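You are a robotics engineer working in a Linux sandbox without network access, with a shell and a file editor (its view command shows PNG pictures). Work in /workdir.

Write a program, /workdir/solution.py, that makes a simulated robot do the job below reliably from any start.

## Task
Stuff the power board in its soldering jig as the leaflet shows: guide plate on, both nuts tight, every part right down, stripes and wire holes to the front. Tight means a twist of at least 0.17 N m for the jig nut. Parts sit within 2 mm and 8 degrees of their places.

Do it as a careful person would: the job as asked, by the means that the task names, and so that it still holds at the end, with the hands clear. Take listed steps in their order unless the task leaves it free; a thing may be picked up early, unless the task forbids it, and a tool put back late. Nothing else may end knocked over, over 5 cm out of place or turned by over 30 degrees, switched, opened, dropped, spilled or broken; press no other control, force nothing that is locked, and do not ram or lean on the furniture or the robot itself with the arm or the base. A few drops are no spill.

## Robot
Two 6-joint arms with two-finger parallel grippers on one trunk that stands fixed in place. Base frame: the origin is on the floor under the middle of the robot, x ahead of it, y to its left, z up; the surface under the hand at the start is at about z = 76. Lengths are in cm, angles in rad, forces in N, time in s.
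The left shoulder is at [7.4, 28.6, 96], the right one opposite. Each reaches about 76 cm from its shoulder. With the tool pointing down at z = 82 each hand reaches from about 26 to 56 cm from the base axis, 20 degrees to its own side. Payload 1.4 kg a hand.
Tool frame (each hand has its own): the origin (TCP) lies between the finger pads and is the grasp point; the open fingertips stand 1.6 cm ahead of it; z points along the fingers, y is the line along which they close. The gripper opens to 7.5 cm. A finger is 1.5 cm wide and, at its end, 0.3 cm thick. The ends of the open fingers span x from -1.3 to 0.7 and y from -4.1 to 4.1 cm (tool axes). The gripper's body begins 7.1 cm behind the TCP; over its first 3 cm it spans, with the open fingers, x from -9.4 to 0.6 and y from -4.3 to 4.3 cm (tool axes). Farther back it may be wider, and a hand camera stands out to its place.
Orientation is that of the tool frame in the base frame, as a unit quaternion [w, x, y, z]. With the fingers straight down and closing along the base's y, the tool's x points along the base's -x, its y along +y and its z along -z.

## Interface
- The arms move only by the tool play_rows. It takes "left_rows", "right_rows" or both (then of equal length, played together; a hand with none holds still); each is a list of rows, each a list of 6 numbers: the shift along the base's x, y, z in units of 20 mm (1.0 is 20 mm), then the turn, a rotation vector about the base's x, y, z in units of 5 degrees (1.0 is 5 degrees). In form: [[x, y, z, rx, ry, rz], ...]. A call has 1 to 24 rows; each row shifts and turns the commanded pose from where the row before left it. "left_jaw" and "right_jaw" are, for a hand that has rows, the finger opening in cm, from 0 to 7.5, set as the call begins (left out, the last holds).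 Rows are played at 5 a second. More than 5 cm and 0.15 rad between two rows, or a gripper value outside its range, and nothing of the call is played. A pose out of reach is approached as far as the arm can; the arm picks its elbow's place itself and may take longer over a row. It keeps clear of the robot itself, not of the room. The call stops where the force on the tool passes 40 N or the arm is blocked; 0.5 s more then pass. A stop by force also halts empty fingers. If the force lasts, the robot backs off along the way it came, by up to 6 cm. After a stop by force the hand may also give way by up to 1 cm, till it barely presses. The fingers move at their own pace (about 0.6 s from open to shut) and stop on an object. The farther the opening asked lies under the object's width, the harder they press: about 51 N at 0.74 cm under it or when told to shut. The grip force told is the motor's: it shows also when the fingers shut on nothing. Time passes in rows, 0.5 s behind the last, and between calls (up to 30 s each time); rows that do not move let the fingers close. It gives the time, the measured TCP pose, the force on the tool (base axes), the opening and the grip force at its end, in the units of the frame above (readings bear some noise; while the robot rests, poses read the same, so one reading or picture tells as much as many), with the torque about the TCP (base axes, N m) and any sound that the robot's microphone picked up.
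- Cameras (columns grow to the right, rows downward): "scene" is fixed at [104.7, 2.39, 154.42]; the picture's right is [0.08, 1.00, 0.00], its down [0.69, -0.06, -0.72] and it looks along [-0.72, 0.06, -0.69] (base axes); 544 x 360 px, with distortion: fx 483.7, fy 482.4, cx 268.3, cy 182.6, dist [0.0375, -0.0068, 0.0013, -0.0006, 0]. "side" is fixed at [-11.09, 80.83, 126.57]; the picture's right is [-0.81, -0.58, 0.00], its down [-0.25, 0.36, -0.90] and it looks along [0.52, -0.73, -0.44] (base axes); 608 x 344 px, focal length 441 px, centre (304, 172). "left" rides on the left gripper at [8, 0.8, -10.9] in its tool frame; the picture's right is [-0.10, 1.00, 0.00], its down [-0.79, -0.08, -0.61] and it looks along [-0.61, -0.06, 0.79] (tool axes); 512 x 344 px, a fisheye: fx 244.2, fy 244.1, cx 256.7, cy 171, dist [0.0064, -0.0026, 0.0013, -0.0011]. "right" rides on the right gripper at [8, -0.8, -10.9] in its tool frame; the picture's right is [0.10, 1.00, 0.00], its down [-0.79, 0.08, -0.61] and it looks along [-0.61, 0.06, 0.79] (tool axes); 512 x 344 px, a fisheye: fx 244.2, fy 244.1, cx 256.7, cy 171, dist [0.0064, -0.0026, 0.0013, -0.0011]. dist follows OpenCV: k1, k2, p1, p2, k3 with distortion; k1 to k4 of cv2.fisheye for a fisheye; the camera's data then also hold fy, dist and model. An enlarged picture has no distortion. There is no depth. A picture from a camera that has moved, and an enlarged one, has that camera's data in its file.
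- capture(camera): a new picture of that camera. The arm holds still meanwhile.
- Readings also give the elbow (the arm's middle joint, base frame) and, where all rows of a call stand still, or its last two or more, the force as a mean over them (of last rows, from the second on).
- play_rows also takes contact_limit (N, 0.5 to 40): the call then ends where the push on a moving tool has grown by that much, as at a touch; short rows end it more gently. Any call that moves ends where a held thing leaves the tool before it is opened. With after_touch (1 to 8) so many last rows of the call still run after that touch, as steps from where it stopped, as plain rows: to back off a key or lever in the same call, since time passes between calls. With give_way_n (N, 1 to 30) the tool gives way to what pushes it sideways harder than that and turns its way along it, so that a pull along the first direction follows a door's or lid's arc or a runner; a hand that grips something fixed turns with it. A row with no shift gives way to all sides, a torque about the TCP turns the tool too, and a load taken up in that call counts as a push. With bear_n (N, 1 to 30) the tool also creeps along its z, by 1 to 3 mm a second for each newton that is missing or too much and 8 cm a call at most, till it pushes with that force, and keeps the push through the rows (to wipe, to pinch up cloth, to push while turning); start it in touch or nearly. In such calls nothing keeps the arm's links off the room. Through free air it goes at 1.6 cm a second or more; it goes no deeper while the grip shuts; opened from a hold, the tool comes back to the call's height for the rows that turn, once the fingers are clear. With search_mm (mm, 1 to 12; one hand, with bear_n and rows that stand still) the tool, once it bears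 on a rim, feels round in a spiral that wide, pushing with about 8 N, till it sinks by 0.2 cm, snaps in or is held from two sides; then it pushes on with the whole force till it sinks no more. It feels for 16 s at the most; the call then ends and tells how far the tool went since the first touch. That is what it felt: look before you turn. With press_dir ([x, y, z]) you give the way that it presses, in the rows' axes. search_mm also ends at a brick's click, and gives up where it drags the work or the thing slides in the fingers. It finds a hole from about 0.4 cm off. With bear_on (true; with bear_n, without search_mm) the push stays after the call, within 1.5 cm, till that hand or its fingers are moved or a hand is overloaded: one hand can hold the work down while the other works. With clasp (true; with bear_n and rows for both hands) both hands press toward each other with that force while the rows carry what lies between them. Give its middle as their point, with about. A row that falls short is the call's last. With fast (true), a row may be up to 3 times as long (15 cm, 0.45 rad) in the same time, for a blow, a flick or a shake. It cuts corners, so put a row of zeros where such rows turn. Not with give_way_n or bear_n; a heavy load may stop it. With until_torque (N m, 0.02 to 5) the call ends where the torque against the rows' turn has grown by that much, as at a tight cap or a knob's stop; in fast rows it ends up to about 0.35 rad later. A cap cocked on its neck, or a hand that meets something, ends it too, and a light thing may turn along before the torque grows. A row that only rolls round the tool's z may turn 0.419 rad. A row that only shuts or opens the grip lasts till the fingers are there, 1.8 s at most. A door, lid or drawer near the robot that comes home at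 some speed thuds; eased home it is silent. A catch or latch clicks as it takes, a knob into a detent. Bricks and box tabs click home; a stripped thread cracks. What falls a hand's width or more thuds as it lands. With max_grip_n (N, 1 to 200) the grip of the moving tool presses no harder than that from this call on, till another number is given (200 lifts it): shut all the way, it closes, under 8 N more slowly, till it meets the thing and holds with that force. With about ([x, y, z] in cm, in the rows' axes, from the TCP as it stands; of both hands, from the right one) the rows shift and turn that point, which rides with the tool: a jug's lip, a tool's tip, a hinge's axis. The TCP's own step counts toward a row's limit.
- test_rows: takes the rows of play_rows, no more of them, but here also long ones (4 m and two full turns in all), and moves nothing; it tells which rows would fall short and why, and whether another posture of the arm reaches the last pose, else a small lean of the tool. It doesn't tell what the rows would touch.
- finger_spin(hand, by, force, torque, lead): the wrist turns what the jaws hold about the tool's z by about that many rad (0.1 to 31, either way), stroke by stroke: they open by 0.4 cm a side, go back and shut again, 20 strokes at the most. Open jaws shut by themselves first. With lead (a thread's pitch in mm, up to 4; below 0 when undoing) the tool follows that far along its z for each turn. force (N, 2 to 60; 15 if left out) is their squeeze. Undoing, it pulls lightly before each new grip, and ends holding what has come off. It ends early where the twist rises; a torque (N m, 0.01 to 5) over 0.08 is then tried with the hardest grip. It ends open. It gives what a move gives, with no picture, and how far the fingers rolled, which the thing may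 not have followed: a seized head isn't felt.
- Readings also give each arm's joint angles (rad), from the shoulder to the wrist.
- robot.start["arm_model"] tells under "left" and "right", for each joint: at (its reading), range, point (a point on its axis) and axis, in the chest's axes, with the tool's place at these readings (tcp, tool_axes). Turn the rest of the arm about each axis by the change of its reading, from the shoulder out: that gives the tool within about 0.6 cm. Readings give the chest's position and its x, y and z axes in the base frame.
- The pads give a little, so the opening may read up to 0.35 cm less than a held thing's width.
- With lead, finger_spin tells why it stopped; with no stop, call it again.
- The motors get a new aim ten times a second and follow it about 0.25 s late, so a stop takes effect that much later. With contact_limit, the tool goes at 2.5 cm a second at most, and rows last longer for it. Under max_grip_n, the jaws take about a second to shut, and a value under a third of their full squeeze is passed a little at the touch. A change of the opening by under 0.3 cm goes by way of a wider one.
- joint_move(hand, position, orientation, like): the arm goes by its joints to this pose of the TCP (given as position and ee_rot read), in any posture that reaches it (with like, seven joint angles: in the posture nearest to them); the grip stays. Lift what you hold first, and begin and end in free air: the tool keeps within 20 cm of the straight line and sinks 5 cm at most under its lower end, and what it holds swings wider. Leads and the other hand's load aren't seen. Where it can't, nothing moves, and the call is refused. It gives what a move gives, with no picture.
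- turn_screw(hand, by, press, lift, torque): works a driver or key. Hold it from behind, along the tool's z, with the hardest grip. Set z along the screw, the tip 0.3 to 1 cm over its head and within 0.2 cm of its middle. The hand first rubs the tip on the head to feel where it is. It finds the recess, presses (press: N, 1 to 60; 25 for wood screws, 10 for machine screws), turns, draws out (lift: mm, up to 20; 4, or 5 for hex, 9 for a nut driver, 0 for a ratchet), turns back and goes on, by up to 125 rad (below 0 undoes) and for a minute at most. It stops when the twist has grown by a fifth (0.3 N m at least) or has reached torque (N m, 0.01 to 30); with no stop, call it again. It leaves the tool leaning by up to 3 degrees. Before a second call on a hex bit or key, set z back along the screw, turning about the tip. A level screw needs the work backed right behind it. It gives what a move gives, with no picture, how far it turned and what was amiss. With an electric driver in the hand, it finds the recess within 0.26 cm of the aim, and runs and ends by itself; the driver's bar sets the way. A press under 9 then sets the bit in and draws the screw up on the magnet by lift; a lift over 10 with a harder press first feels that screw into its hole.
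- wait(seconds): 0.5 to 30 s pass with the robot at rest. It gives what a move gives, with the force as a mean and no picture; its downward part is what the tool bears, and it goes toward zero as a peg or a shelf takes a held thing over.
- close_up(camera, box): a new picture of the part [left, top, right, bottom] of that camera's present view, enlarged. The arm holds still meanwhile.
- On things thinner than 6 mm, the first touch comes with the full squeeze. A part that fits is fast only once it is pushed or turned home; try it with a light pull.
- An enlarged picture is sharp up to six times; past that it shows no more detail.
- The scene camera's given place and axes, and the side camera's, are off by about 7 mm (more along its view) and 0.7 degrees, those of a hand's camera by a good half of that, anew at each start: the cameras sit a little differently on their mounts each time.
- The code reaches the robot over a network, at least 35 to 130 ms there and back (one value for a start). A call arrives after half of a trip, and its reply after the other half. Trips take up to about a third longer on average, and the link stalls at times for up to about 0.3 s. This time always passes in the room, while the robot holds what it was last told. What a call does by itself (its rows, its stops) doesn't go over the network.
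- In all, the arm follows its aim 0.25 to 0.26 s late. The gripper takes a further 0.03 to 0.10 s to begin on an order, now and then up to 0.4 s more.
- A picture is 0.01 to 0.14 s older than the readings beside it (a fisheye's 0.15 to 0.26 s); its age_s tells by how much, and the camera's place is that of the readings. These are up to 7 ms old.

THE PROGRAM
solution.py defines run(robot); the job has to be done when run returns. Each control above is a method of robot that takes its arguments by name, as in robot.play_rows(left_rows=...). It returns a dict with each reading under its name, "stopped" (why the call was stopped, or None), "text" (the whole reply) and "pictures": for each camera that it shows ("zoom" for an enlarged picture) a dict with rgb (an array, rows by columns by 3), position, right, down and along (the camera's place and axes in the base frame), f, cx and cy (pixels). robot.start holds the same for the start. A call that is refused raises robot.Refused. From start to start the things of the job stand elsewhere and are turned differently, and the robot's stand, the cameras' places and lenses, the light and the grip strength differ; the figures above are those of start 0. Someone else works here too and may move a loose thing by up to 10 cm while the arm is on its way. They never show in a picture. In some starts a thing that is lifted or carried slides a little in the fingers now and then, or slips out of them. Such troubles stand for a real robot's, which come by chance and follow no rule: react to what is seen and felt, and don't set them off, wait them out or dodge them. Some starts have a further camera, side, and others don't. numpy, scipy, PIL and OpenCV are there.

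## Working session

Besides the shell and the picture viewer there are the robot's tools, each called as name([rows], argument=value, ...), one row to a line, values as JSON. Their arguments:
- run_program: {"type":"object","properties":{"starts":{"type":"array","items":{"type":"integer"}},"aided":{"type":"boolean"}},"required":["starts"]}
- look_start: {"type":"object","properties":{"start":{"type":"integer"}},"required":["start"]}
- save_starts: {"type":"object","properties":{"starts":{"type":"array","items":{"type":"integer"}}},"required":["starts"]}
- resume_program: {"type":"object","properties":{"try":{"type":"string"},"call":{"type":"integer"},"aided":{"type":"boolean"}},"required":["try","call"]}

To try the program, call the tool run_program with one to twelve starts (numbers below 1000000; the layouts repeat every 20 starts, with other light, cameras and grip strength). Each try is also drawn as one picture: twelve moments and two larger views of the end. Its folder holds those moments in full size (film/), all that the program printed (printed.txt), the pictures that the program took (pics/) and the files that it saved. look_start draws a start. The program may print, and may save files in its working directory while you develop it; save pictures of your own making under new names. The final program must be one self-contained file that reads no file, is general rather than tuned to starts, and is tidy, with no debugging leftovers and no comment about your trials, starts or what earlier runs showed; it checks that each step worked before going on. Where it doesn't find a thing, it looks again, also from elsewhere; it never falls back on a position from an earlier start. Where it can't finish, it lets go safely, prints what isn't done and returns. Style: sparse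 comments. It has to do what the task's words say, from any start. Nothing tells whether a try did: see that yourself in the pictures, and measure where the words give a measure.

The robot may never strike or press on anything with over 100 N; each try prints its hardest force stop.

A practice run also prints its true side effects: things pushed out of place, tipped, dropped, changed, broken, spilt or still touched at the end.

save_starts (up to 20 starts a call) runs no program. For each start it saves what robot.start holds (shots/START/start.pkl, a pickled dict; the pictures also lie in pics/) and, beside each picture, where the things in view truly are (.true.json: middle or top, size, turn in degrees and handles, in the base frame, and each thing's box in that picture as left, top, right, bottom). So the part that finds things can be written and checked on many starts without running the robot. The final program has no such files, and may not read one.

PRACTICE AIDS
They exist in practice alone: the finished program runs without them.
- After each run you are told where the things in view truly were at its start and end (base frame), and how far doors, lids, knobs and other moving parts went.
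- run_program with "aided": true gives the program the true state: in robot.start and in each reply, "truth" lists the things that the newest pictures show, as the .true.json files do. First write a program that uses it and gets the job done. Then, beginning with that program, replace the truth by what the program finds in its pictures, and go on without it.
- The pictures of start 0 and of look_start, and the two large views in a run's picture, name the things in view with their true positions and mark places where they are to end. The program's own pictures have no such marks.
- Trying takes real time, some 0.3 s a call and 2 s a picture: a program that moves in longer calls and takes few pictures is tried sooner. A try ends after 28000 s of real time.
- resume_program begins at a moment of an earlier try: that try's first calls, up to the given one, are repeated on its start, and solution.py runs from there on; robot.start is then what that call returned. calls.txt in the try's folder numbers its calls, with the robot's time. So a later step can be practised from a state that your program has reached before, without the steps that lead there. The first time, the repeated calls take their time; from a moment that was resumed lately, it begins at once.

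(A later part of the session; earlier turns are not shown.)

```bash
cd /workdir && ls && wc -l src/*.py && cat src/a_geom.py src/a_look.py
```

```text
B009.pkl
D009.pkl
J009.pkl
R009.pkl
T_board.pkl
T_boardB.pkl
T_jig.pkl
T_plate.pkl
T_plateB.pkl
a1.py
a10.py
a11.py
a12.py
a13.py
a14.py
a15.py
a16.py
a17.py
a2.py
a3.py
a4.py
a5.py
a6.py
a7.py
a8.py
a9.py
an1.py
an2.py
an3.py
an4.py
b1.py
b2.py
b3.py
b4.py
b5.py
b6.py
build.py
cl.py
corr.pkl
dev.py
err3.pkl
fing.pkl
harness.py
kin.py
m1.py
m2.py
m3.py
m4.py
m5.py
m6.py
mont.py
ov.py
pics
reach.py
reach2.py
runs
s1.py
s2.py
shots
solution.py
src
start0
v
vis0.py
  115 src/a_geom.py
  159 src/a_look.py
  131 src/b_view.py
  249 src/c_arm.py
  232 src/d_job.py
  886 total
import itertools

import cv2
import numpy as np
from numpy.linalg import inv, norm
from scipy.spatial.transform import Rotation

DOWN = np.diag([-1.0, 1.0, -1.0])


def rot(vector):
    return cv2.Rodrigues(np.array(vector, float))[0]


def rotvec(R):
    return Rotation.from_matrix(R).as_rotvec()


def rx(degrees):
    return rot([np.radians(degrees), 0, 0])


def ry(degrees):
    return rot([0, np.radians(degrees), 0])


def rz(degrees):
    return rot([0, 0, np.radians(degrees)])


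def pose(p=(0, 0, 0), R=np.eye(3)):
    T = np.eye(4)
    T[:3, :3], T[:3, 3] = R, p
    return T


def nudge(v):
    return pose(v[:3], rot(v[3:]))


def gap(A, B):
    """Shift and turn that take pose A to pose B, in A's axes."""
    D = inv(A) @ B
    return np.r_[D[:3, 3], rotvec(D[:3, :3])]


def apply(T, X):
    return np.asarray(X, float) @ T[:3, :3].T + T[:3, 3]


def yaw_of(T):
    return np.degrees(np.arctan2(T[1, 0] - T[0, 1], T[0, 0] + T[1, 1]))


def tilt_of(T):
    return np.degrees(np.arccos(np.clip(T[2, 2], -1, 1)))


def wrap(degrees, period=360):
    return (degrees + period / 2) % period - period / 2


# An edge model has a row for each point: place, tangent, and the sign of the step in brightness toward the
# tangent's right as seen from the camera (0 if unknown). Outlines run so that their right is outward.

def line(a, b, n, sign=0):
    a, b = np.array(a, float), np.array(b, float)
    t = (np.arange(n)[:, None] + 1) / (n + 1)
    return np.c_[a + (b - a) * t, np.tile(np.r_[(b - a) / norm(b - a), sign], (n, 1))]


def corners(x, y, w, h, z):
    return np.array([(x + i * w / 2, y + j * h / 2, z) for i, j in ((-1, -1), (1, -1), (1, 1), (-1, 1))])


def outline(x, y, w, h, z, sign=0, step=0.3):
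    c = corners(x, y, w, h, z)
    return np.vstack([line(c[i - 1], c[i], max(2, int(norm(c[i] - c[i - 1]) / step)), sign) for i in range(4)])


def ring(x, y, r, z, sign=0, n=24):
    a = np.arange(n) * 2 * np.pi / n
    return np.c_[x + r * np.cos(a), y + r * np.sin(a), z + 0 * a, -np.sin(a), np.cos(a), 0 * a, sign + 0 * a]


def facing(edges, eye):
    """Which points of a level outline belong to a wall that the eye sees from outside."""
    return ((eye[:2] - edges[:, :2]) * np.c_[edges[:, 4], -edges[:, 3]]).sum(1) > 0


def lowered(edges, depth):
    return edges - np.outer(np.broadcast_to(depth, len(edges)), [0, 0, 1, 0, 0, 0, 0])


def moved(T, edges):
    return np.c_[apply(T, edges[:, :3]), edges[:, 3:6] @ T[:3, :3].T, edges[:, 6]]


def prism(eye, w, h, top, foot, round_=False, x=0.0, y=0.0, step=0.15):
    """Silhouette of an upright block or cylinder, and the edges inside it."""
    if round_:
        rim = ring(x, y, w / 2, top, n=int(np.pi * w / step))
        d = eye[:2] - (x, y)
        half = np.arccos(min(w / 2 / norm(d), 1))
        posts = [(x + w / 2 * np.cos(a), y + w / 2 * np.sin(a)) for a in np.arctan2(d[1], d[0]) + np.array([-half, half])]
        sides = [line((*posts[0], top), (*posts[0], foot), 10), line((*posts[1], foot), (*posts[1], top), 10)]
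    else:
        rim = outline(x, y, w, h, top, step=step)
        c = corners(x, y, w, h, top)
        seen = [eye[0] < x - w / 2, eye[1] < y - h / 2, eye[0] > x + w / 2, eye[1] > y + h / 2]
        down = np.array([0, 0, foot - top])
        sides = [line(*((c[i], c[i] + down) if seen[(i + 1) % 4] else (c[i] + down, c[i])), 10)
                 for i in range(4) if seen[i] != seen[(i + 1) % 4]]
    near = facing(rim, eye)
    return np.vstack([lowered(rim, near * (top - foot))] + sides), rim[near]


# Colours relative to the fingers' grey: red against green, yellow against blue, brightness.
PALETTE = [("grey", (-0.05, -0.07, 0.19)), ("grey", (-0.03, -0.05, 0.28)), ("grey", (-0.04, -0.03, 0.08)),
           ("black", (0.0, 0.0, -0.03)), ("black", (0.0, 0.05, -0.15)), ("black", (0.15, 0.05, -0.1)),
           ("bench", (-0.27, 0.0, 0.06)), ("bench", (-0.2, 0.05, -0.05)),
           ("green", (-0.55, 0.0, 0.15)), ("green", (-0.9, 0.05, 0.1)), ("green", (-0.3, -0.02, 0.22)),
           ("green", (-0.55, 0.2, 0.05)),
           ("khaki", (0.03, 0.25, 0.22)), ("khaki", (0.04, 0.3, 0.12)),
           ("brown", (0.3, 0.2, 0.05)), ("brown", (0.38, 0.3, -0.05)), ("brown", (0.2, 0.12, 0.08)),
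           ("pink", (0.18, 0.05, 0.23)), ("pink", (0.25, 0.12, 0.18)),
           ("red", (1.05, 0.55, 0.1)), ("orange", (0.75, 0.73, 0.15)),
           ("yellow", (0.24, 0.75, 0.17)),
           ("blue", (-0.25, -0.65, 0.1)), ("blue", (-0.05, -0.35, 0.03))]

# The inner edge, tip and outer edge of a finger in tool axes, y measured from its pad.
FINGER = [((-2.29, 0.01, -0.43), (-0.55, 0, 1.6), 10), ((-0.55, 0, 1.6), (0.45, 0, 1.6), 6),
          ((0.48, 0.02, 1.67), (0.55, 0.17, 1.67), 3), ((0.6, 0.305, 1.42), (0.58, 0.84, -1.48), 10)]
FINGER_HULLS = [[(0.65, 0.3, 1.67), (0.5, 0, 1.67), (-0.55, 0, 1.6), (-2.3, 0, -0.4), (0.8, 0.75, -1.5), (0.8, 0, -1.5)],
                [(-2.3, 0, -0.4), (0.8, 0.75, -1.5), (0.8, 0, -1.5), (1.1, 2.6, -5), (1.1, 2.6, -7), (1.1, 0, -7), (-7, 0.2, -6)]]
GRIPPER_BODY = [(x, y, z) for x in (-9, 1.0) for y in (-5.5, 5.5) for z in (-6.9, -9)]
TIP = 1.6


def finger_edges(opening):
    left = [line(*[np.multiply(p, (1, -1, 1)) - (0, opening / 2, 0) for p in (b, a)], n, 1) for a, b, n in FINGER]
    right = [line(*[np.add(p, (0, opening / 2, 0)) for p in (a, b)], n, 1) for a, b, n in FINGER]
    return np.vstack(left + right) * [1, 1, 1, 1, 1, 1, -1]


def inside(x, y, cx, cy, w, h):
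    return (abs(x - cx) < w / 2) & (abs(y - cy) < h / 2)


# The kit. Each thing's axes: x along its length, -y to its front, z up.

WINDOWS = {
    "two-way terminal": [(-7.2, -5.1)],
    "three-way terminal": [(-2.4, -5.1), (2.4, -5.1), (7.2, -5.1)],
    "relay": [(-8.0, -2.2), (-4.4, -2.2), (4.4, -2.2), (8.0, -2.2)],
    "small capacitor": [(4.4, 1.0), (7.8, 1.0)],
    "film capacitor": [(-8.0, 0.6), (-4.2, 0.6)],
    "ring choke": [(-2.0, 4.8)],
    "transformer": [(-7.2, 4.0)],
    "large capacitor": [(3.0, 4.5), (7.4, 4.5)],
}
SIZES = {"two-way terminal": (1.8, 1.4, 2.1), "three-way terminal": (2.4, 1.4, 2.1), "relay": (2.0, 1.6, 2.1),
         "small capacitor": (1.6, 1.6, 2.5), "film capacitor": (2.6, 1.2, 2.2), "ring choke": (2.8, 1.6, 3.3),
         "transformer": (4.2, 3.5, 3.1), "large capacitor": (2.5, 2.5, 3.5)}
ROUND = ("small capacitor", "large capacitor")
STUDS = [(-11.4, 0.0), (11.4, 1.8)]
SINK = (0.0, 1.2, 3.4, 1.4)
HANDLE = (0.0, -2.0, 3.0, 1.4)


class Plate:
    name = "guide plate"
    colours = ("khaki",)
    openings = [(x, y, SIZES[k][0] + 0.08, SIZES[k][1] + 0.08, k in ROUND) for k in WINDOWS for x, y in WINDOWS[k]]
    openings.append((0.0, 1.2, 3.78, 1.78, False))
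    rims = np.vstack([ring(x, y, w / 2, 0, 1) if round_ else outline(x, y, w, h, 0, 1) for x, y, w, h, round_ in openings])
    rim = outline(0, 0, 24.4, 13.4, 0, -1, 0.6)
    solids = [np.vstack([corners(*HANDLE, 0), corners(*HANDLE, 2.2)])]

    @classmethod
    def edges(cls, eye):
        return np.vstack([cls.rims, cls.rim[~facing(cls.rim, eye)]])

    @classmethod
    def border(cls, eye):
        return np.vstack([cls.rims[::2], cls.rim, cls.rim])

    @classmethod
    def stencil(cls, x, y):
        holes = np.any([inside(x, y, *o[:4]) for o in cls.openings], axis=0)
        return 2.0 * (inside(x, y, 0, 0, 24.4, 13.4) & ~holes) - inside(x, y, 0, 0, 25.4, 14.4)


class Board:
    name = "board"
    colours = ("green",)
    legs = {"two-way terminal": [(-0.4, 0), (0.4, 0)], "three-way terminal": [(-0.75, 0), (0, 0), (0.75, 0)],
            "relay": corners(0, 0, 1.2, 0.8, 0)[:, :2], "small capacitor": [(0, -0.375), (0, 0.375)],
            "film capacitor": [(-1, 0), (1, 0)], "ring choke": corners(0, 0, 1.8, 0.8, 0)[:, :2],
            "transformer": corners(0, 0, 2.0, 2.5, 0)[:, :2], "large capacitor": [(0, -0.5), (0, 0.5)]}
    pads = np.vstack([ring(x + i, y + j, 0.23, 0, -1, 6) for k, pins in legs.items() for x, y in WINDOWS[k] for i, j in pins])
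    rim = outline(0, 0, 20, 13, 0)
    solids = [np.vstack([corners(*SINK, 0), corners(*SINK, 2.6)])]

    @classmethod
    def edges(cls, eye):
        return np.vstack([cls.pads, lowered(cls.rim, 0.16 * facing(cls.rim, eye))])

    @classmethod
    def border(cls, eye):
        return cls.rim - [0, 0, 0, 0, 0, 0, 1]

    @staticmethod
    def stencil(x, y):
        return 2.0 * (inside(x, y, 0, 0, 20, 13) & ~inside(x, y, *SINK)) - inside(x, y, 0, 0, 22, 15)


class Jig:
    name = "jig"
    colours = ("brown",)
    rim = outline(0, 0, 24.96, 14.96, 0)
    label = np.vstack([outline(0, -7.15, 6, 0.5, 0, -1, 0.2), line((3, -7.3, 0), (3, -7, 0), 14, -1),
                       line((-3, -7, 0), (-3, -7.3, 0), 14, -1)])
    solids = []

    @classmethod
    def edges(cls, eye):
        return np.vstack([lowered(cls.rim, 1.7 * facing(cls.rim, eye)), cls.label])

    @classmethod
    def border(cls, eye):
        foot = lowered(cls.rim, 1.7 * facing(cls.rim, eye)) - [0, 0, 0, 0, 0, 0, 1]
        return np.vstack([foot[::2], cls.label[-28:] * [1, 1, 1, 1, 1, 1, -1]])

    @staticmethod
    def stencil(x, y):
        frame = inside(x, y, 0, 0, 25, 15) & ~inside(x, y, 0, 0, 19.4, 12.4) & ~inside(x, y, 0, -7.15, 6, 0.6)
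        return 2.0 * frame - (inside(x, y, 0, 0, 27, 17) & ~inside(x, y, 0, 0, 16, 9))


class Foam:
    name = "foam"
    colours = ("pink",)
    rim = outline(0, 0, 25.6, 21.45, 0, 0, 0.4)
    solids = []

    @classmethod
    def edges(cls, eye):
        return cls.rim

    @classmethod
    def border(cls, eye):
        return cls.rim - [0, 0, 0, 0, 0, 0, 1]

    @staticmethod
    def stencil(x, y):
        return 2.0 * inside(x, y, 0, 0, 25.6, 21.45) - inside(x, y, 0, 0, 28.6, 24.4)


# Small things have their origin in the middle of their top.

class Nut:
    name = "nut"
    colours = ("yellow", "khaki")
    size = (2.44, 2.44, 0.8)
    solid = np.vstack([ring(0, 0, 1.25, z, n=12)[:, :3] for z in (0, -0.8)])

    @staticmethod
    def border(eye):
        return prism(eye, 2.44, 2.44, -0.05, -0.8, True)[0] - [0, 0, 0, 0, 0, 0, 1]

    @staticmethod
    def edges(eye):
        return np.vstack([prism(eye, 2.44, 2.44, -0.05, -0.8, True, step=0.3)[0], ring(0, 0, 0.32, 0, 1, 36)])
```

```bash
cd /workdir && cat src/b_view.py
```

```text
class View:
    """An undistorted picture from a hand's camera. Poses given to it map a thing's axes to the camera's."""

    def __init__(self, picture):
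        self.rgb = picture["rgb"]
        self.f = picture["f"]
        self.centre = np.array([picture["cx"], picture["cy"]])
        self.size = np.array(self.rgb.shape[1::-1])
        self.smooth = cv2.GaussianBlur(self.rgb.astype(np.float32), (0, 0), 0.7)
        self.hidden = np.zeros(self.rgb.shape[:2], np.uint8)

    def project(self, T, X):
        Y = apply(T, X)
        return Y[..., :2] / np.maximum(Y[..., 2:], 0.5) * self.f + self.centre

    def on_plane(self, T, pixels, z):
        back = inv(T)
        pixels = np.asarray(pixels, float)
        rays = np.concatenate([(pixels - self.centre) / self.f, np.ones(pixels.shape[:-1] + (1,))], -1) @ back[:3, :3].T
        return back[:3, 3] + rays * (z - back[2, 3]) / rays[..., 2:]

    def hide(self, T, X, margin=3):
        hull = cv2.convexHull(np.clip(self.project(T, X), -5000, 5000).astype(np.int32))
        cv2.fillConvexPoly(self.hidden, hull, 1)
        cv2.polylines(self.hidden, [hull], True, 1, 2 * margin)

    def shows(self, u, margin=3):
        inside = ((u > margin) & (u < self.size - 1 - margin)).all(-1)
        i = np.clip(np.rint(u), 0, self.size - 1).astype(int)
        return inside & (self.hidden[i[..., 1], i[..., 0]] == 0)

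    def sample(self, u, image=None):
        u = np.asarray(u, np.float32)
        flat = u.reshape(-1, 2)
        flat = np.resize(flat, (len(flat) // 1024 + 1, 1024, 2))
        image = self.smooth if image is None else image
        out = cv2.remap(image, flat, None, cv2.INTER_LINEAR, borderMode=cv2.BORDER_REPLICATE)
        return out.reshape((-1,) + image.shape[2:])[:u.size // 2].reshape(u.shape[:-1] + image.shape[2:])

    def normals(self, T, edges):
        u = self.project(T, edges[:, :3])
        t = self.project(T, edges[:, :3] + 0.01 * edges[:, 3:6]) - u
        t /= norm(t, axis=1, keepdims=True) + 1e-9
        return u, np.c_[-t[:, 1], t[:, 0]]

    def find_edges(self, T, edges, reach, image=None, least=2.0):
        """For each model point, the strongest step in the picture along its normal."""
        u, n = self.normals(T, edges)
        s = np.arange(-reach - 1, reach + 1.01, 0.5)
        t = np.c_[n[:, 1], -n[:, 0]]
        spots = u[:, None, None] + n[:, None, None] * s[:, None, None] + t[:, None, None] * np.array([-1.5, 0, 1.5])[:, None]
        profile = self.sample(spots, image).reshape(len(u), len(s), 3, -1).mean(2)
        step = profile[:, 2:] - profile[:, :-2]
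        power = norm(step, axis=2) * (step.sum(2) * edges[:, 6:] >= 0)
        s = s[1:-1]
        k = np.arange(len(u))
        i = np.argmax((power * np.exp(-0.5 * (s / reach) ** 2))[:, 1:-1], axis=1) + 1
        for _ in range(2):
            i = np.clip(i + (power[k, i + 1] > power[k, i]) - (power[k, i - 1] > power[k, i]), 1, len(s) - 2)
        a, b, c = power[k, i - 1], power[k, i], power[k, i + 1]
        d = s[i] + 0.5 * np.clip(0.5 * (a - c) / np.minimum(a - 2 * b + c, -1e-6), -1, 1)
        seen = self.shows(u)
        found = u + n * d[:, None]
        return found, n, seen, seen & (b > least) & self.shows(found)

    def fit(self, T, model, spread, reaches=(6, 3, 1.5), image=None, least=2.0, prior=None):
        """Moves T till the model's edges lie on the picture's. Returns it with the share of points that agree."""
        prior = T if prior is None else prior
        weight = 1 / np.maximum(np.asarray(spread, float), 1e-6)
        for reach in reaches:
            edges = model(inv(T)[:3, 3]) if callable(model) else model
            found, n, seen, good = self.find_edges(T, edges, reach, image, least)
            X, found, n = edges[good, :3], found[good], n[good]
            for _ in range(4):
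                Y = apply(T, X)
                miss = ((Y[:, :2] / Y[:, 2:] * self.f + self.centre - found) * n).sum(1)
                g = np.c_[n, -(n * Y[:, :2]).sum(1) / Y[:, 2]] * self.f / Y[:, 2:] @ T[:3, :3]
                J = np.c_[g, np.cross(X, g)]
                w = 1 / (1 + (miss / max(0.5, reach / 3)) ** 2) / max(0.7, reach / 3) ** 2
                H = J.T @ (J * w[:, None]) + np.diag(weight ** 2)
                T = T @ nudge(-np.linalg.solve(H, J.T @ (w * miss) + weight ** 2 * gap(prior, T)))
        self.doubt = np.sqrt(np.diag(inv(H)))
        self.points = int((np.abs(miss) < 1).sum())
        return T, self.points / max(seen.sum(), 12)

    def locate(self, T, X, image, reach, step=2):
        """Shifts T across the line of sight to where the image is highest at the points X, weighted by their 4th column."""
        u = self.project(T, X[:, :3])
        span = np.arange(-reach, reach + 1, step)
        shifts = np.stack(np.meshgrid(span, span), -1).reshape(-1, 1, 2)
        score = self.sample(u + shifts, image) @ X[:, 3]
        depth = apply(T, X[:, :3].mean(0))[2]
        return pose(np.r_[shifts[score.argmax(), 0] * depth / self.f, 0]) @ T, score.max()

    def balance(self, grey):
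        """Sorts the pixels by colour, given how the grey of the fingers looks."""
        self.grey = grey
        c = self.smooth / (grey / grey.mean()).astype(np.float32)
        total = c.sum(2) + 10
        self.tint = np.dstack([3 * (c[..., 0] - c[..., 1]) / total,
                               3 * ((c[..., 0] + c[..., 1]) / 2 - c[..., 2]) / total,
                               0.2 * np.log(total / (grey.sum() + 10), dtype=np.float32)])
        tints = np.array([t for _, t in PALETTE], np.float32)
        self.labels = np.argmax(self.tint @ tints.T - (tints ** 2).sum(1) / 2, axis=2)

    def where(self, *colours):
        return np.isin([name for name, _ in PALETTE], colours)[self.labels] & (self.hidden == 0)

    def contrast(self, *colours):
        """+1 on these colours, -1 on others, 0 where the view is hidden."""
        return cv2.GaussianBlur(2 * self.where(*colours).astype(np.float32) - (self.hidden == 0), (0, 0), 1.0)

    def scan(self, T, z, colours, stencil, yaws, centre, radius, cell=0.3):
        """Best place at height z for a flat stencil of +1 and -1 (a function of x, y), seen from above."""
        n, m = int(radius / cell), int(15.5 / cell)
        grid = np.stack(np.meshgrid(*[np.arange(-n - m, n + m + 1) * cell] * 2), -1)
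        X = np.dstack([grid + centre[:2], np.full(grid.shape[:2], z)])
        u = self.project(T, X)
        top = self.sample(u, self.contrast(*colours)) * (self.shows(u) & (apply(T, X)[..., 2] > 1))
        top = cv2.GaussianBlur(top.astype(np.float32), (0, 0), 1.0)
        best = (-1, None)
        for yaw in yaws:
            local = grid[n:-n, n:-n] @ rz(yaw)[:2, :2]
            form = stencil(local[..., 0], local[..., 1]).astype(np.float32)
            form /= 2 * np.where(form > 0, (form > 0).sum(), (form < 0).sum())
            _, score, _, (i, j) = cv2.minMaxLoc(cv2.matchTemplate(top, form, cv2.TM_CCORR))
            if score > best[0]:
                best = (score, pose(X[j + m, i + m], rz(yaw)))
        return best
```

```bash
cd /workdir && cat src/c_arm.py
```

```text
class Trouble(Exception):
    pass


class Chain:
    """An arm's kinematics."""
    JOINTS = [0, 1, 3, 4, 5, 6]

    def __init__(self, model, chest):
        self.at = np.array(model["at"])[self.JOINTS]
        self.limits = np.array(model["range"])[self.JOINTS]
        self.points = apply(chest, np.array(model["point"])[self.JOINTS])
        self.axes = np.array(model["axis"])[self.JOINTS] @ chest[:3, :3].T
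        self.axes /= norm(self.axes, axis=1, keepdims=True)
        self.tool = chest @ pose(model["tcp"], rot(rotvec(np.array(model["tool_axes"]).T)))

    def forward(self, q):
        T, axes, points = np.eye(4), [], []
        for axis, point, angle in zip(self.axes, self.points, q - self.at):
            axes.append(T[:3, :3] @ axis)
            points.append(apply(T, point))
            R = rot(axis * angle)
            T = T @ pose(point - R @ point, R)
        T = T @ self.tool
        return T, np.c_[np.cross(axes, T[:3, 3] - np.array(points)), axes].T

    def solve(self, goal, q):
        """Joint angles for a pose, or None where it is out of comfortable reach."""
        for _ in range(25):
            T, J = self.forward(q)
            miss = np.r_[goal[:3, 3] - T[:3, 3], rotvec(goal[:3, :3] @ T[:3, :3].T)]
            if norm(miss) < 1e-4:
                return q
            step = np.linalg.lstsq(J, miss, rcond=None)[0]
            q = q + step * min(1, 0.4 / np.abs(step).max())
        return None

    def easy(self, q, margin=0.0):
        if q is None:
            return False
        T, _ = self.forward(np.r_[q[:3], self.at[3:]])
        wrist = apply(T @ inv(self.tool), self.points[3])
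        shoulder = apply(self.forward(np.r_[q[0], self.at[1:]])[0] @ inv(self.tool), self.points[1])
        span = norm(self.points[2] - self.points[1]) + norm(self.points[3] - self.points[2])
        within = (q > self.limits[:, 0] + 0.05 + margin) & (q < self.limits[:, 1] - 0.05 - margin)
        return within.all() and norm(wrist - shoulder) < span * (0.985 - 0.1 * margin)


class Arm:
    """Moves one arm against its joints' friction and keeps track of where its tool truly is."""
    PLAY = np.array([3.0, 2.2, 2.5, 3.0, 2.8, 2.5]) * 1e-3
    BAND = np.array([10, 29, 19, 16, 16, 16]) * 1e-3
    SCATTER = np.array([1.0, 2.5, 2.5, 1.8, 1.8, 1.8]) * 1e-3
    WIDE, MIDDLE, NEAR = [96, 0, 416, 290], [116, 0, 396, 250], [156, 30, 356, 230]

    def __init__(self, robot, side):
        self.robot, self.side = robot, side
        start = robot.start
        chest = pose(start["chest position"], rot(rotvec(np.array(start["chest axes"]).T)))
        self.chain = Chain(start["arm_model"][side], chest)
        self.q = np.array(start[side + "_joint angles"])[Chain.JOINTS]
        self.take(start)
        self.command = self.q.copy()
        self.band = self.BAND.copy()
        self.variance = np.array([np.diag([0.01, 0.15 * band]) ** 2 for band in self.band])
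        camera = start["pictures"][side]
        axes = rot(rotvec(np.c_[camera["right"], camera["down"], camera["along"]]))
        self.eye = inv(pose(camera["position"], axes)) @ self.read
        self.grey = None
        self.twist, self.shift = np.zeros(3), np.zeros(3)
        self.fixes = []

    def take(self, reply):
        """Notes a reading. The links follow the motors only once the gears' play is taken up."""
        self.reply = reply
        motors = np.array(reply[self.side + "_joint angles"])[Chain.JOINTS]
        self.q = np.clip(self.q, motors - self.PLAY, motors + self.PLAY)
        self.read = self.chain.forward(self.q)[0]
        self.opening = reply[self.side + "_grip_width"]
        self.squeeze = reply[self.side + "_finger_force"]

    # The read pose is corrected by a shift, and by a twist about the TCP that swings with the shoulder.

    def swing(self, p):
        d = p - self.chain.points[0]
        return rot([0, 0, np.arctan2(d[1], d[0])])

    @property
    def tool(self):
        p = self.read[:3, 3]
        return pose(p + self.shift, rot(self.swing(p) @ self.twist) @ self.read[:3, :3])

    def as_read(self, T):
        p = T[:3, 3] - self.shift
        return pose(p, rot(-self.swing(p) @ self.twist) @ T[:3, :3])

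    def is_at(self, T):
        p = self.read[:3, 3]
        self.shift = T[:3, 3] - p
        self.twist = self.swing(p).T @ rotvec(T[:3, :3] @ self.read[:3, :3].T)
        self.fixes = [f for f in self.fixes if norm(f[0] - p) > 4] + [(p, self.twist, self.shift)]

    def reaches(self, T, margin=0.05):
        return self.chain.easy(self.chain.solve(self.as_read(T), self.chain.at), margin)

    # Motion

    def play(self, commands, jaw=None, free=True, **options):
        rows, T = [], self.chain.forward(self.command)[0]
        for command in commands:
            N = self.chain.forward(command)[0]
            shift, turn = N[:3, 3] - T[:3, 3], rotvec(N[:3, :3] @ T[:3, :3].T)
            parts = int(max(norm(shift) / 4.8, norm(turn) / 0.145)) + 1
            rows += [list(np.r_[shift / 2, np.degrees(turn) / 5] / parts)] * parts
            T = N
        if jaw is not None:
            options[self.side + "_jaw"] = float(np.clip(jaw, 0, 7.5))
        before = self.q
        for chunk in np.array_split(rows, (len(rows) - 1) // 24 + 1):
            self.take(self.robot.play_rows(**{self.side + "_rows": chunk.tolist()}, **options))
            if self.reply["stopped"]:
                self.forget_slack()
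                return False
        self.command = np.array(commands[-1])
        self.variance[:, 0, 0] += (norm(self.q - before) * 0.01) ** 2 + 1e-6
        if free:
            self.learn_slack(self.q - before)
        return True

    def learn_slack(self, travel):
        """A Kalman filter for the middle and the width of each joint's dead band."""
        slack = self.command - self.q
        way = np.sign(slack)
        ran = travel * way > 0.003
        H = np.c_[np.ones(6), way]
        PH = np.einsum("jab,jb->ja", self.variance, H)
        gain = PH * (ran / ((PH * H).sum(1) + (2.2 * self.SCATTER) ** 2 + (0.012 * travel) ** 2))[:, None]
        middle, width = gain.T * (slack - way * self.band)
        self.variance -= gain[:, :, None] * PH[:, None]
        self.variance[:, 1, 1] += (0.01 * self.BAND) ** 2
        self.band = np.clip(self.band + width, 0.6 * self.BAND, 1.6 * self.BAND)
        self.command = self.q + np.clip(slack - middle, -2 * self.band, 2 * self.band)

    def forget_slack(self):
        self.command = self.q.copy()
        self.variance[:, 0, 0] += self.band ** 2

    def route(self, goals, step):
        """Joint angles along straight lines through the goals."""
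        path, T = [self.q], self.read
        for goal in goals:
            goal = self.as_read(goal)
            turn = rotvec(goal[:3, :3] @ T[:3, :3].T)
            n = int(max(norm(goal[:3, 3] - T[:3, 3]) / step, norm(turn) / min(0.13, 0.1 * step))) + 1
            for t in np.arange(1, n + 1) / n:
                q = self.chain.solve(pose(T[:3, 3] + t * (goal[:3, 3] - T[:3, 3]), rot(turn * t) @ T[:3, :3]), path[-1])
                if not self.chain.easy(q, -0.04):
                    raise Trouble("a pose is out of the %s arm's reach" % self.side)
                path.append(q)
            T = goal

    def follow(self, path, rest=1, **options):
        """Leads each joint by its dead band, on the side to which it is going."""
        slack, commands = self.command - self.q, []
        anchor = path[0].copy()
        for q in path[1:]:
            going = np.abs(q - anchor) > 0.002
            slack = np.where(going, np.sign(q - anchor) * self.band, np.clip(slack, -self.band, self.band))
            anchor = np.where(going, q, anchor)
            commands.append(q + slack)
        return self.play(commands + commands[-1:] * rest, **options)

    def go(self, *goals, step=2.5, **options):
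        far = norm(goals[-1][:3, 3] - self.tool[:3, 3]) > 7
        if far and self.fixes:
            _, self.twist, self.shift = min(self.fixes, key=lambda f: norm(f[0] - goals[-1][:3, 3]))
        return self.follow(self.route(goals, step), **options)

    def miss(self, goal, point):
        T = self.tool
        return np.r_[apply(goal, point) - apply(T, point), np.degrees(rotvec(goal[:3, :3] @ T[:3, :3].T))]

    def settle(self, goal, within, point=(0, 0, 0), tries=8):
        """Nudges as few joints as will do, till a point of the tool is within these cm and degrees of the goal."""
        within = np.array(within, float)
        for _ in range(tries):
            miss = self.miss(goal, point)
            if (np.abs(miss) < within).all():
                return True
            J = self.chain.forward(self.q)[1]
            J[:3] += np.cross(J[3:].T, self.tool[:3, :3] @ point).T
            J = np.r_[J[:3], np.degrees(J[3:])] / within[:, None]
            best, change = np.inf, None
            for used in itertools.product((False, True), repeat=6):
                A = J * used
                d = np.linalg.solve(A.T @ A + np.eye(6) * 400, A.T @ (miss / within))
                cost = norm(A @ d - miss / within) ** 2 + norm(A * self.SCATTER) ** 2 + 400 * norm(d) ** 2
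                if any(used) and cost < best:
                    best, change = cost, d
            way, slack = np.sign(change), self.command - self.q
            lead = np.where(way != 0, way * np.maximum(self.band, way * slack), 0.5 * slack)
            self.play([self.q + change + lead] * 2)
        return (np.abs(self.miss(goal, point)) < within).all()

    def grip(self, opening, rows=3, **options):
        self.play([self.command] * rows, jaw=opening, free=False, **options)
        self.variance[:, 0, 0] += 0.003 ** 2

    # Sight

    def look(self, box=WIDE):
        view = View(self.robot.close_up(camera=self.side, box=list(box))["pictures"]["zoom"])
        view.world = self.eye @ inv(self.tool)
        if self.grey is not None:
            for way, hull in itertools.product((-1, 1), FINGER_HULLS):
                view.hide(self.eye, (np.array(hull) + (0, self.opening / 2, 0)) * (1, way, 1))
            view.hide(self.eye, GRIPPER_BODY)
            view.balance(self.grey * self.finger_colour(view).mean() / self.grey.mean())
        return view

    def learn_camera(self):
        """Finds the camera's true place on the hand, and its colour cast, from the look of the fingers."""
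        self.grey = None
        view = self.look([166, 90, 346, 270])
        edges = finger_edges(self.opening)
        brightness = np.log(view.smooth.max(2) + 10)
        best = (-np.inf, None)
        for depth in np.arange(-1.6, 1.7, 0.4):
            T = pose((0, 0, depth)) @ self.eye
            u, n = view.normals(T, edges)
            span = np.arange(-50, 51, 2)
            shifts = np.stack(np.meshgrid(span, span), -1).reshape(-1, 1, 2)
            steps = view.sample(shifts + u - 3 * n, brightness) - view.sample(shifts + u + 3 * n, brightness)
            score = np.clip(steps, -0.3, 0.3).mean(1)
            if score.max() > best[0]:
                best = (score.max(), pose(np.r_[shifts[score.argmax(), 0] * 14.5 / view.f, 0]) @ T)
        eye, share = view.fit(best[1], edges, (0.5, 0.5, 0.5, 0.001, 0.001, 0.003), (5, 3, 2, 1.5), least=4)
        if share < 0.8:
            return False
        self.eye = eye
        self.grey = self.finger_colour(view)
        return True

    def finger_colour(self, view):
        spots = [(0.8, way * (self.opening / 2 + y), z) for way in (-1, 1) for y in (0.6, 0.8, 1.0) for z in (-2.8, -3.2, -3.6)]
        return np.median(view.sample(view.project(self.eye, spots)), axis=0)
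```

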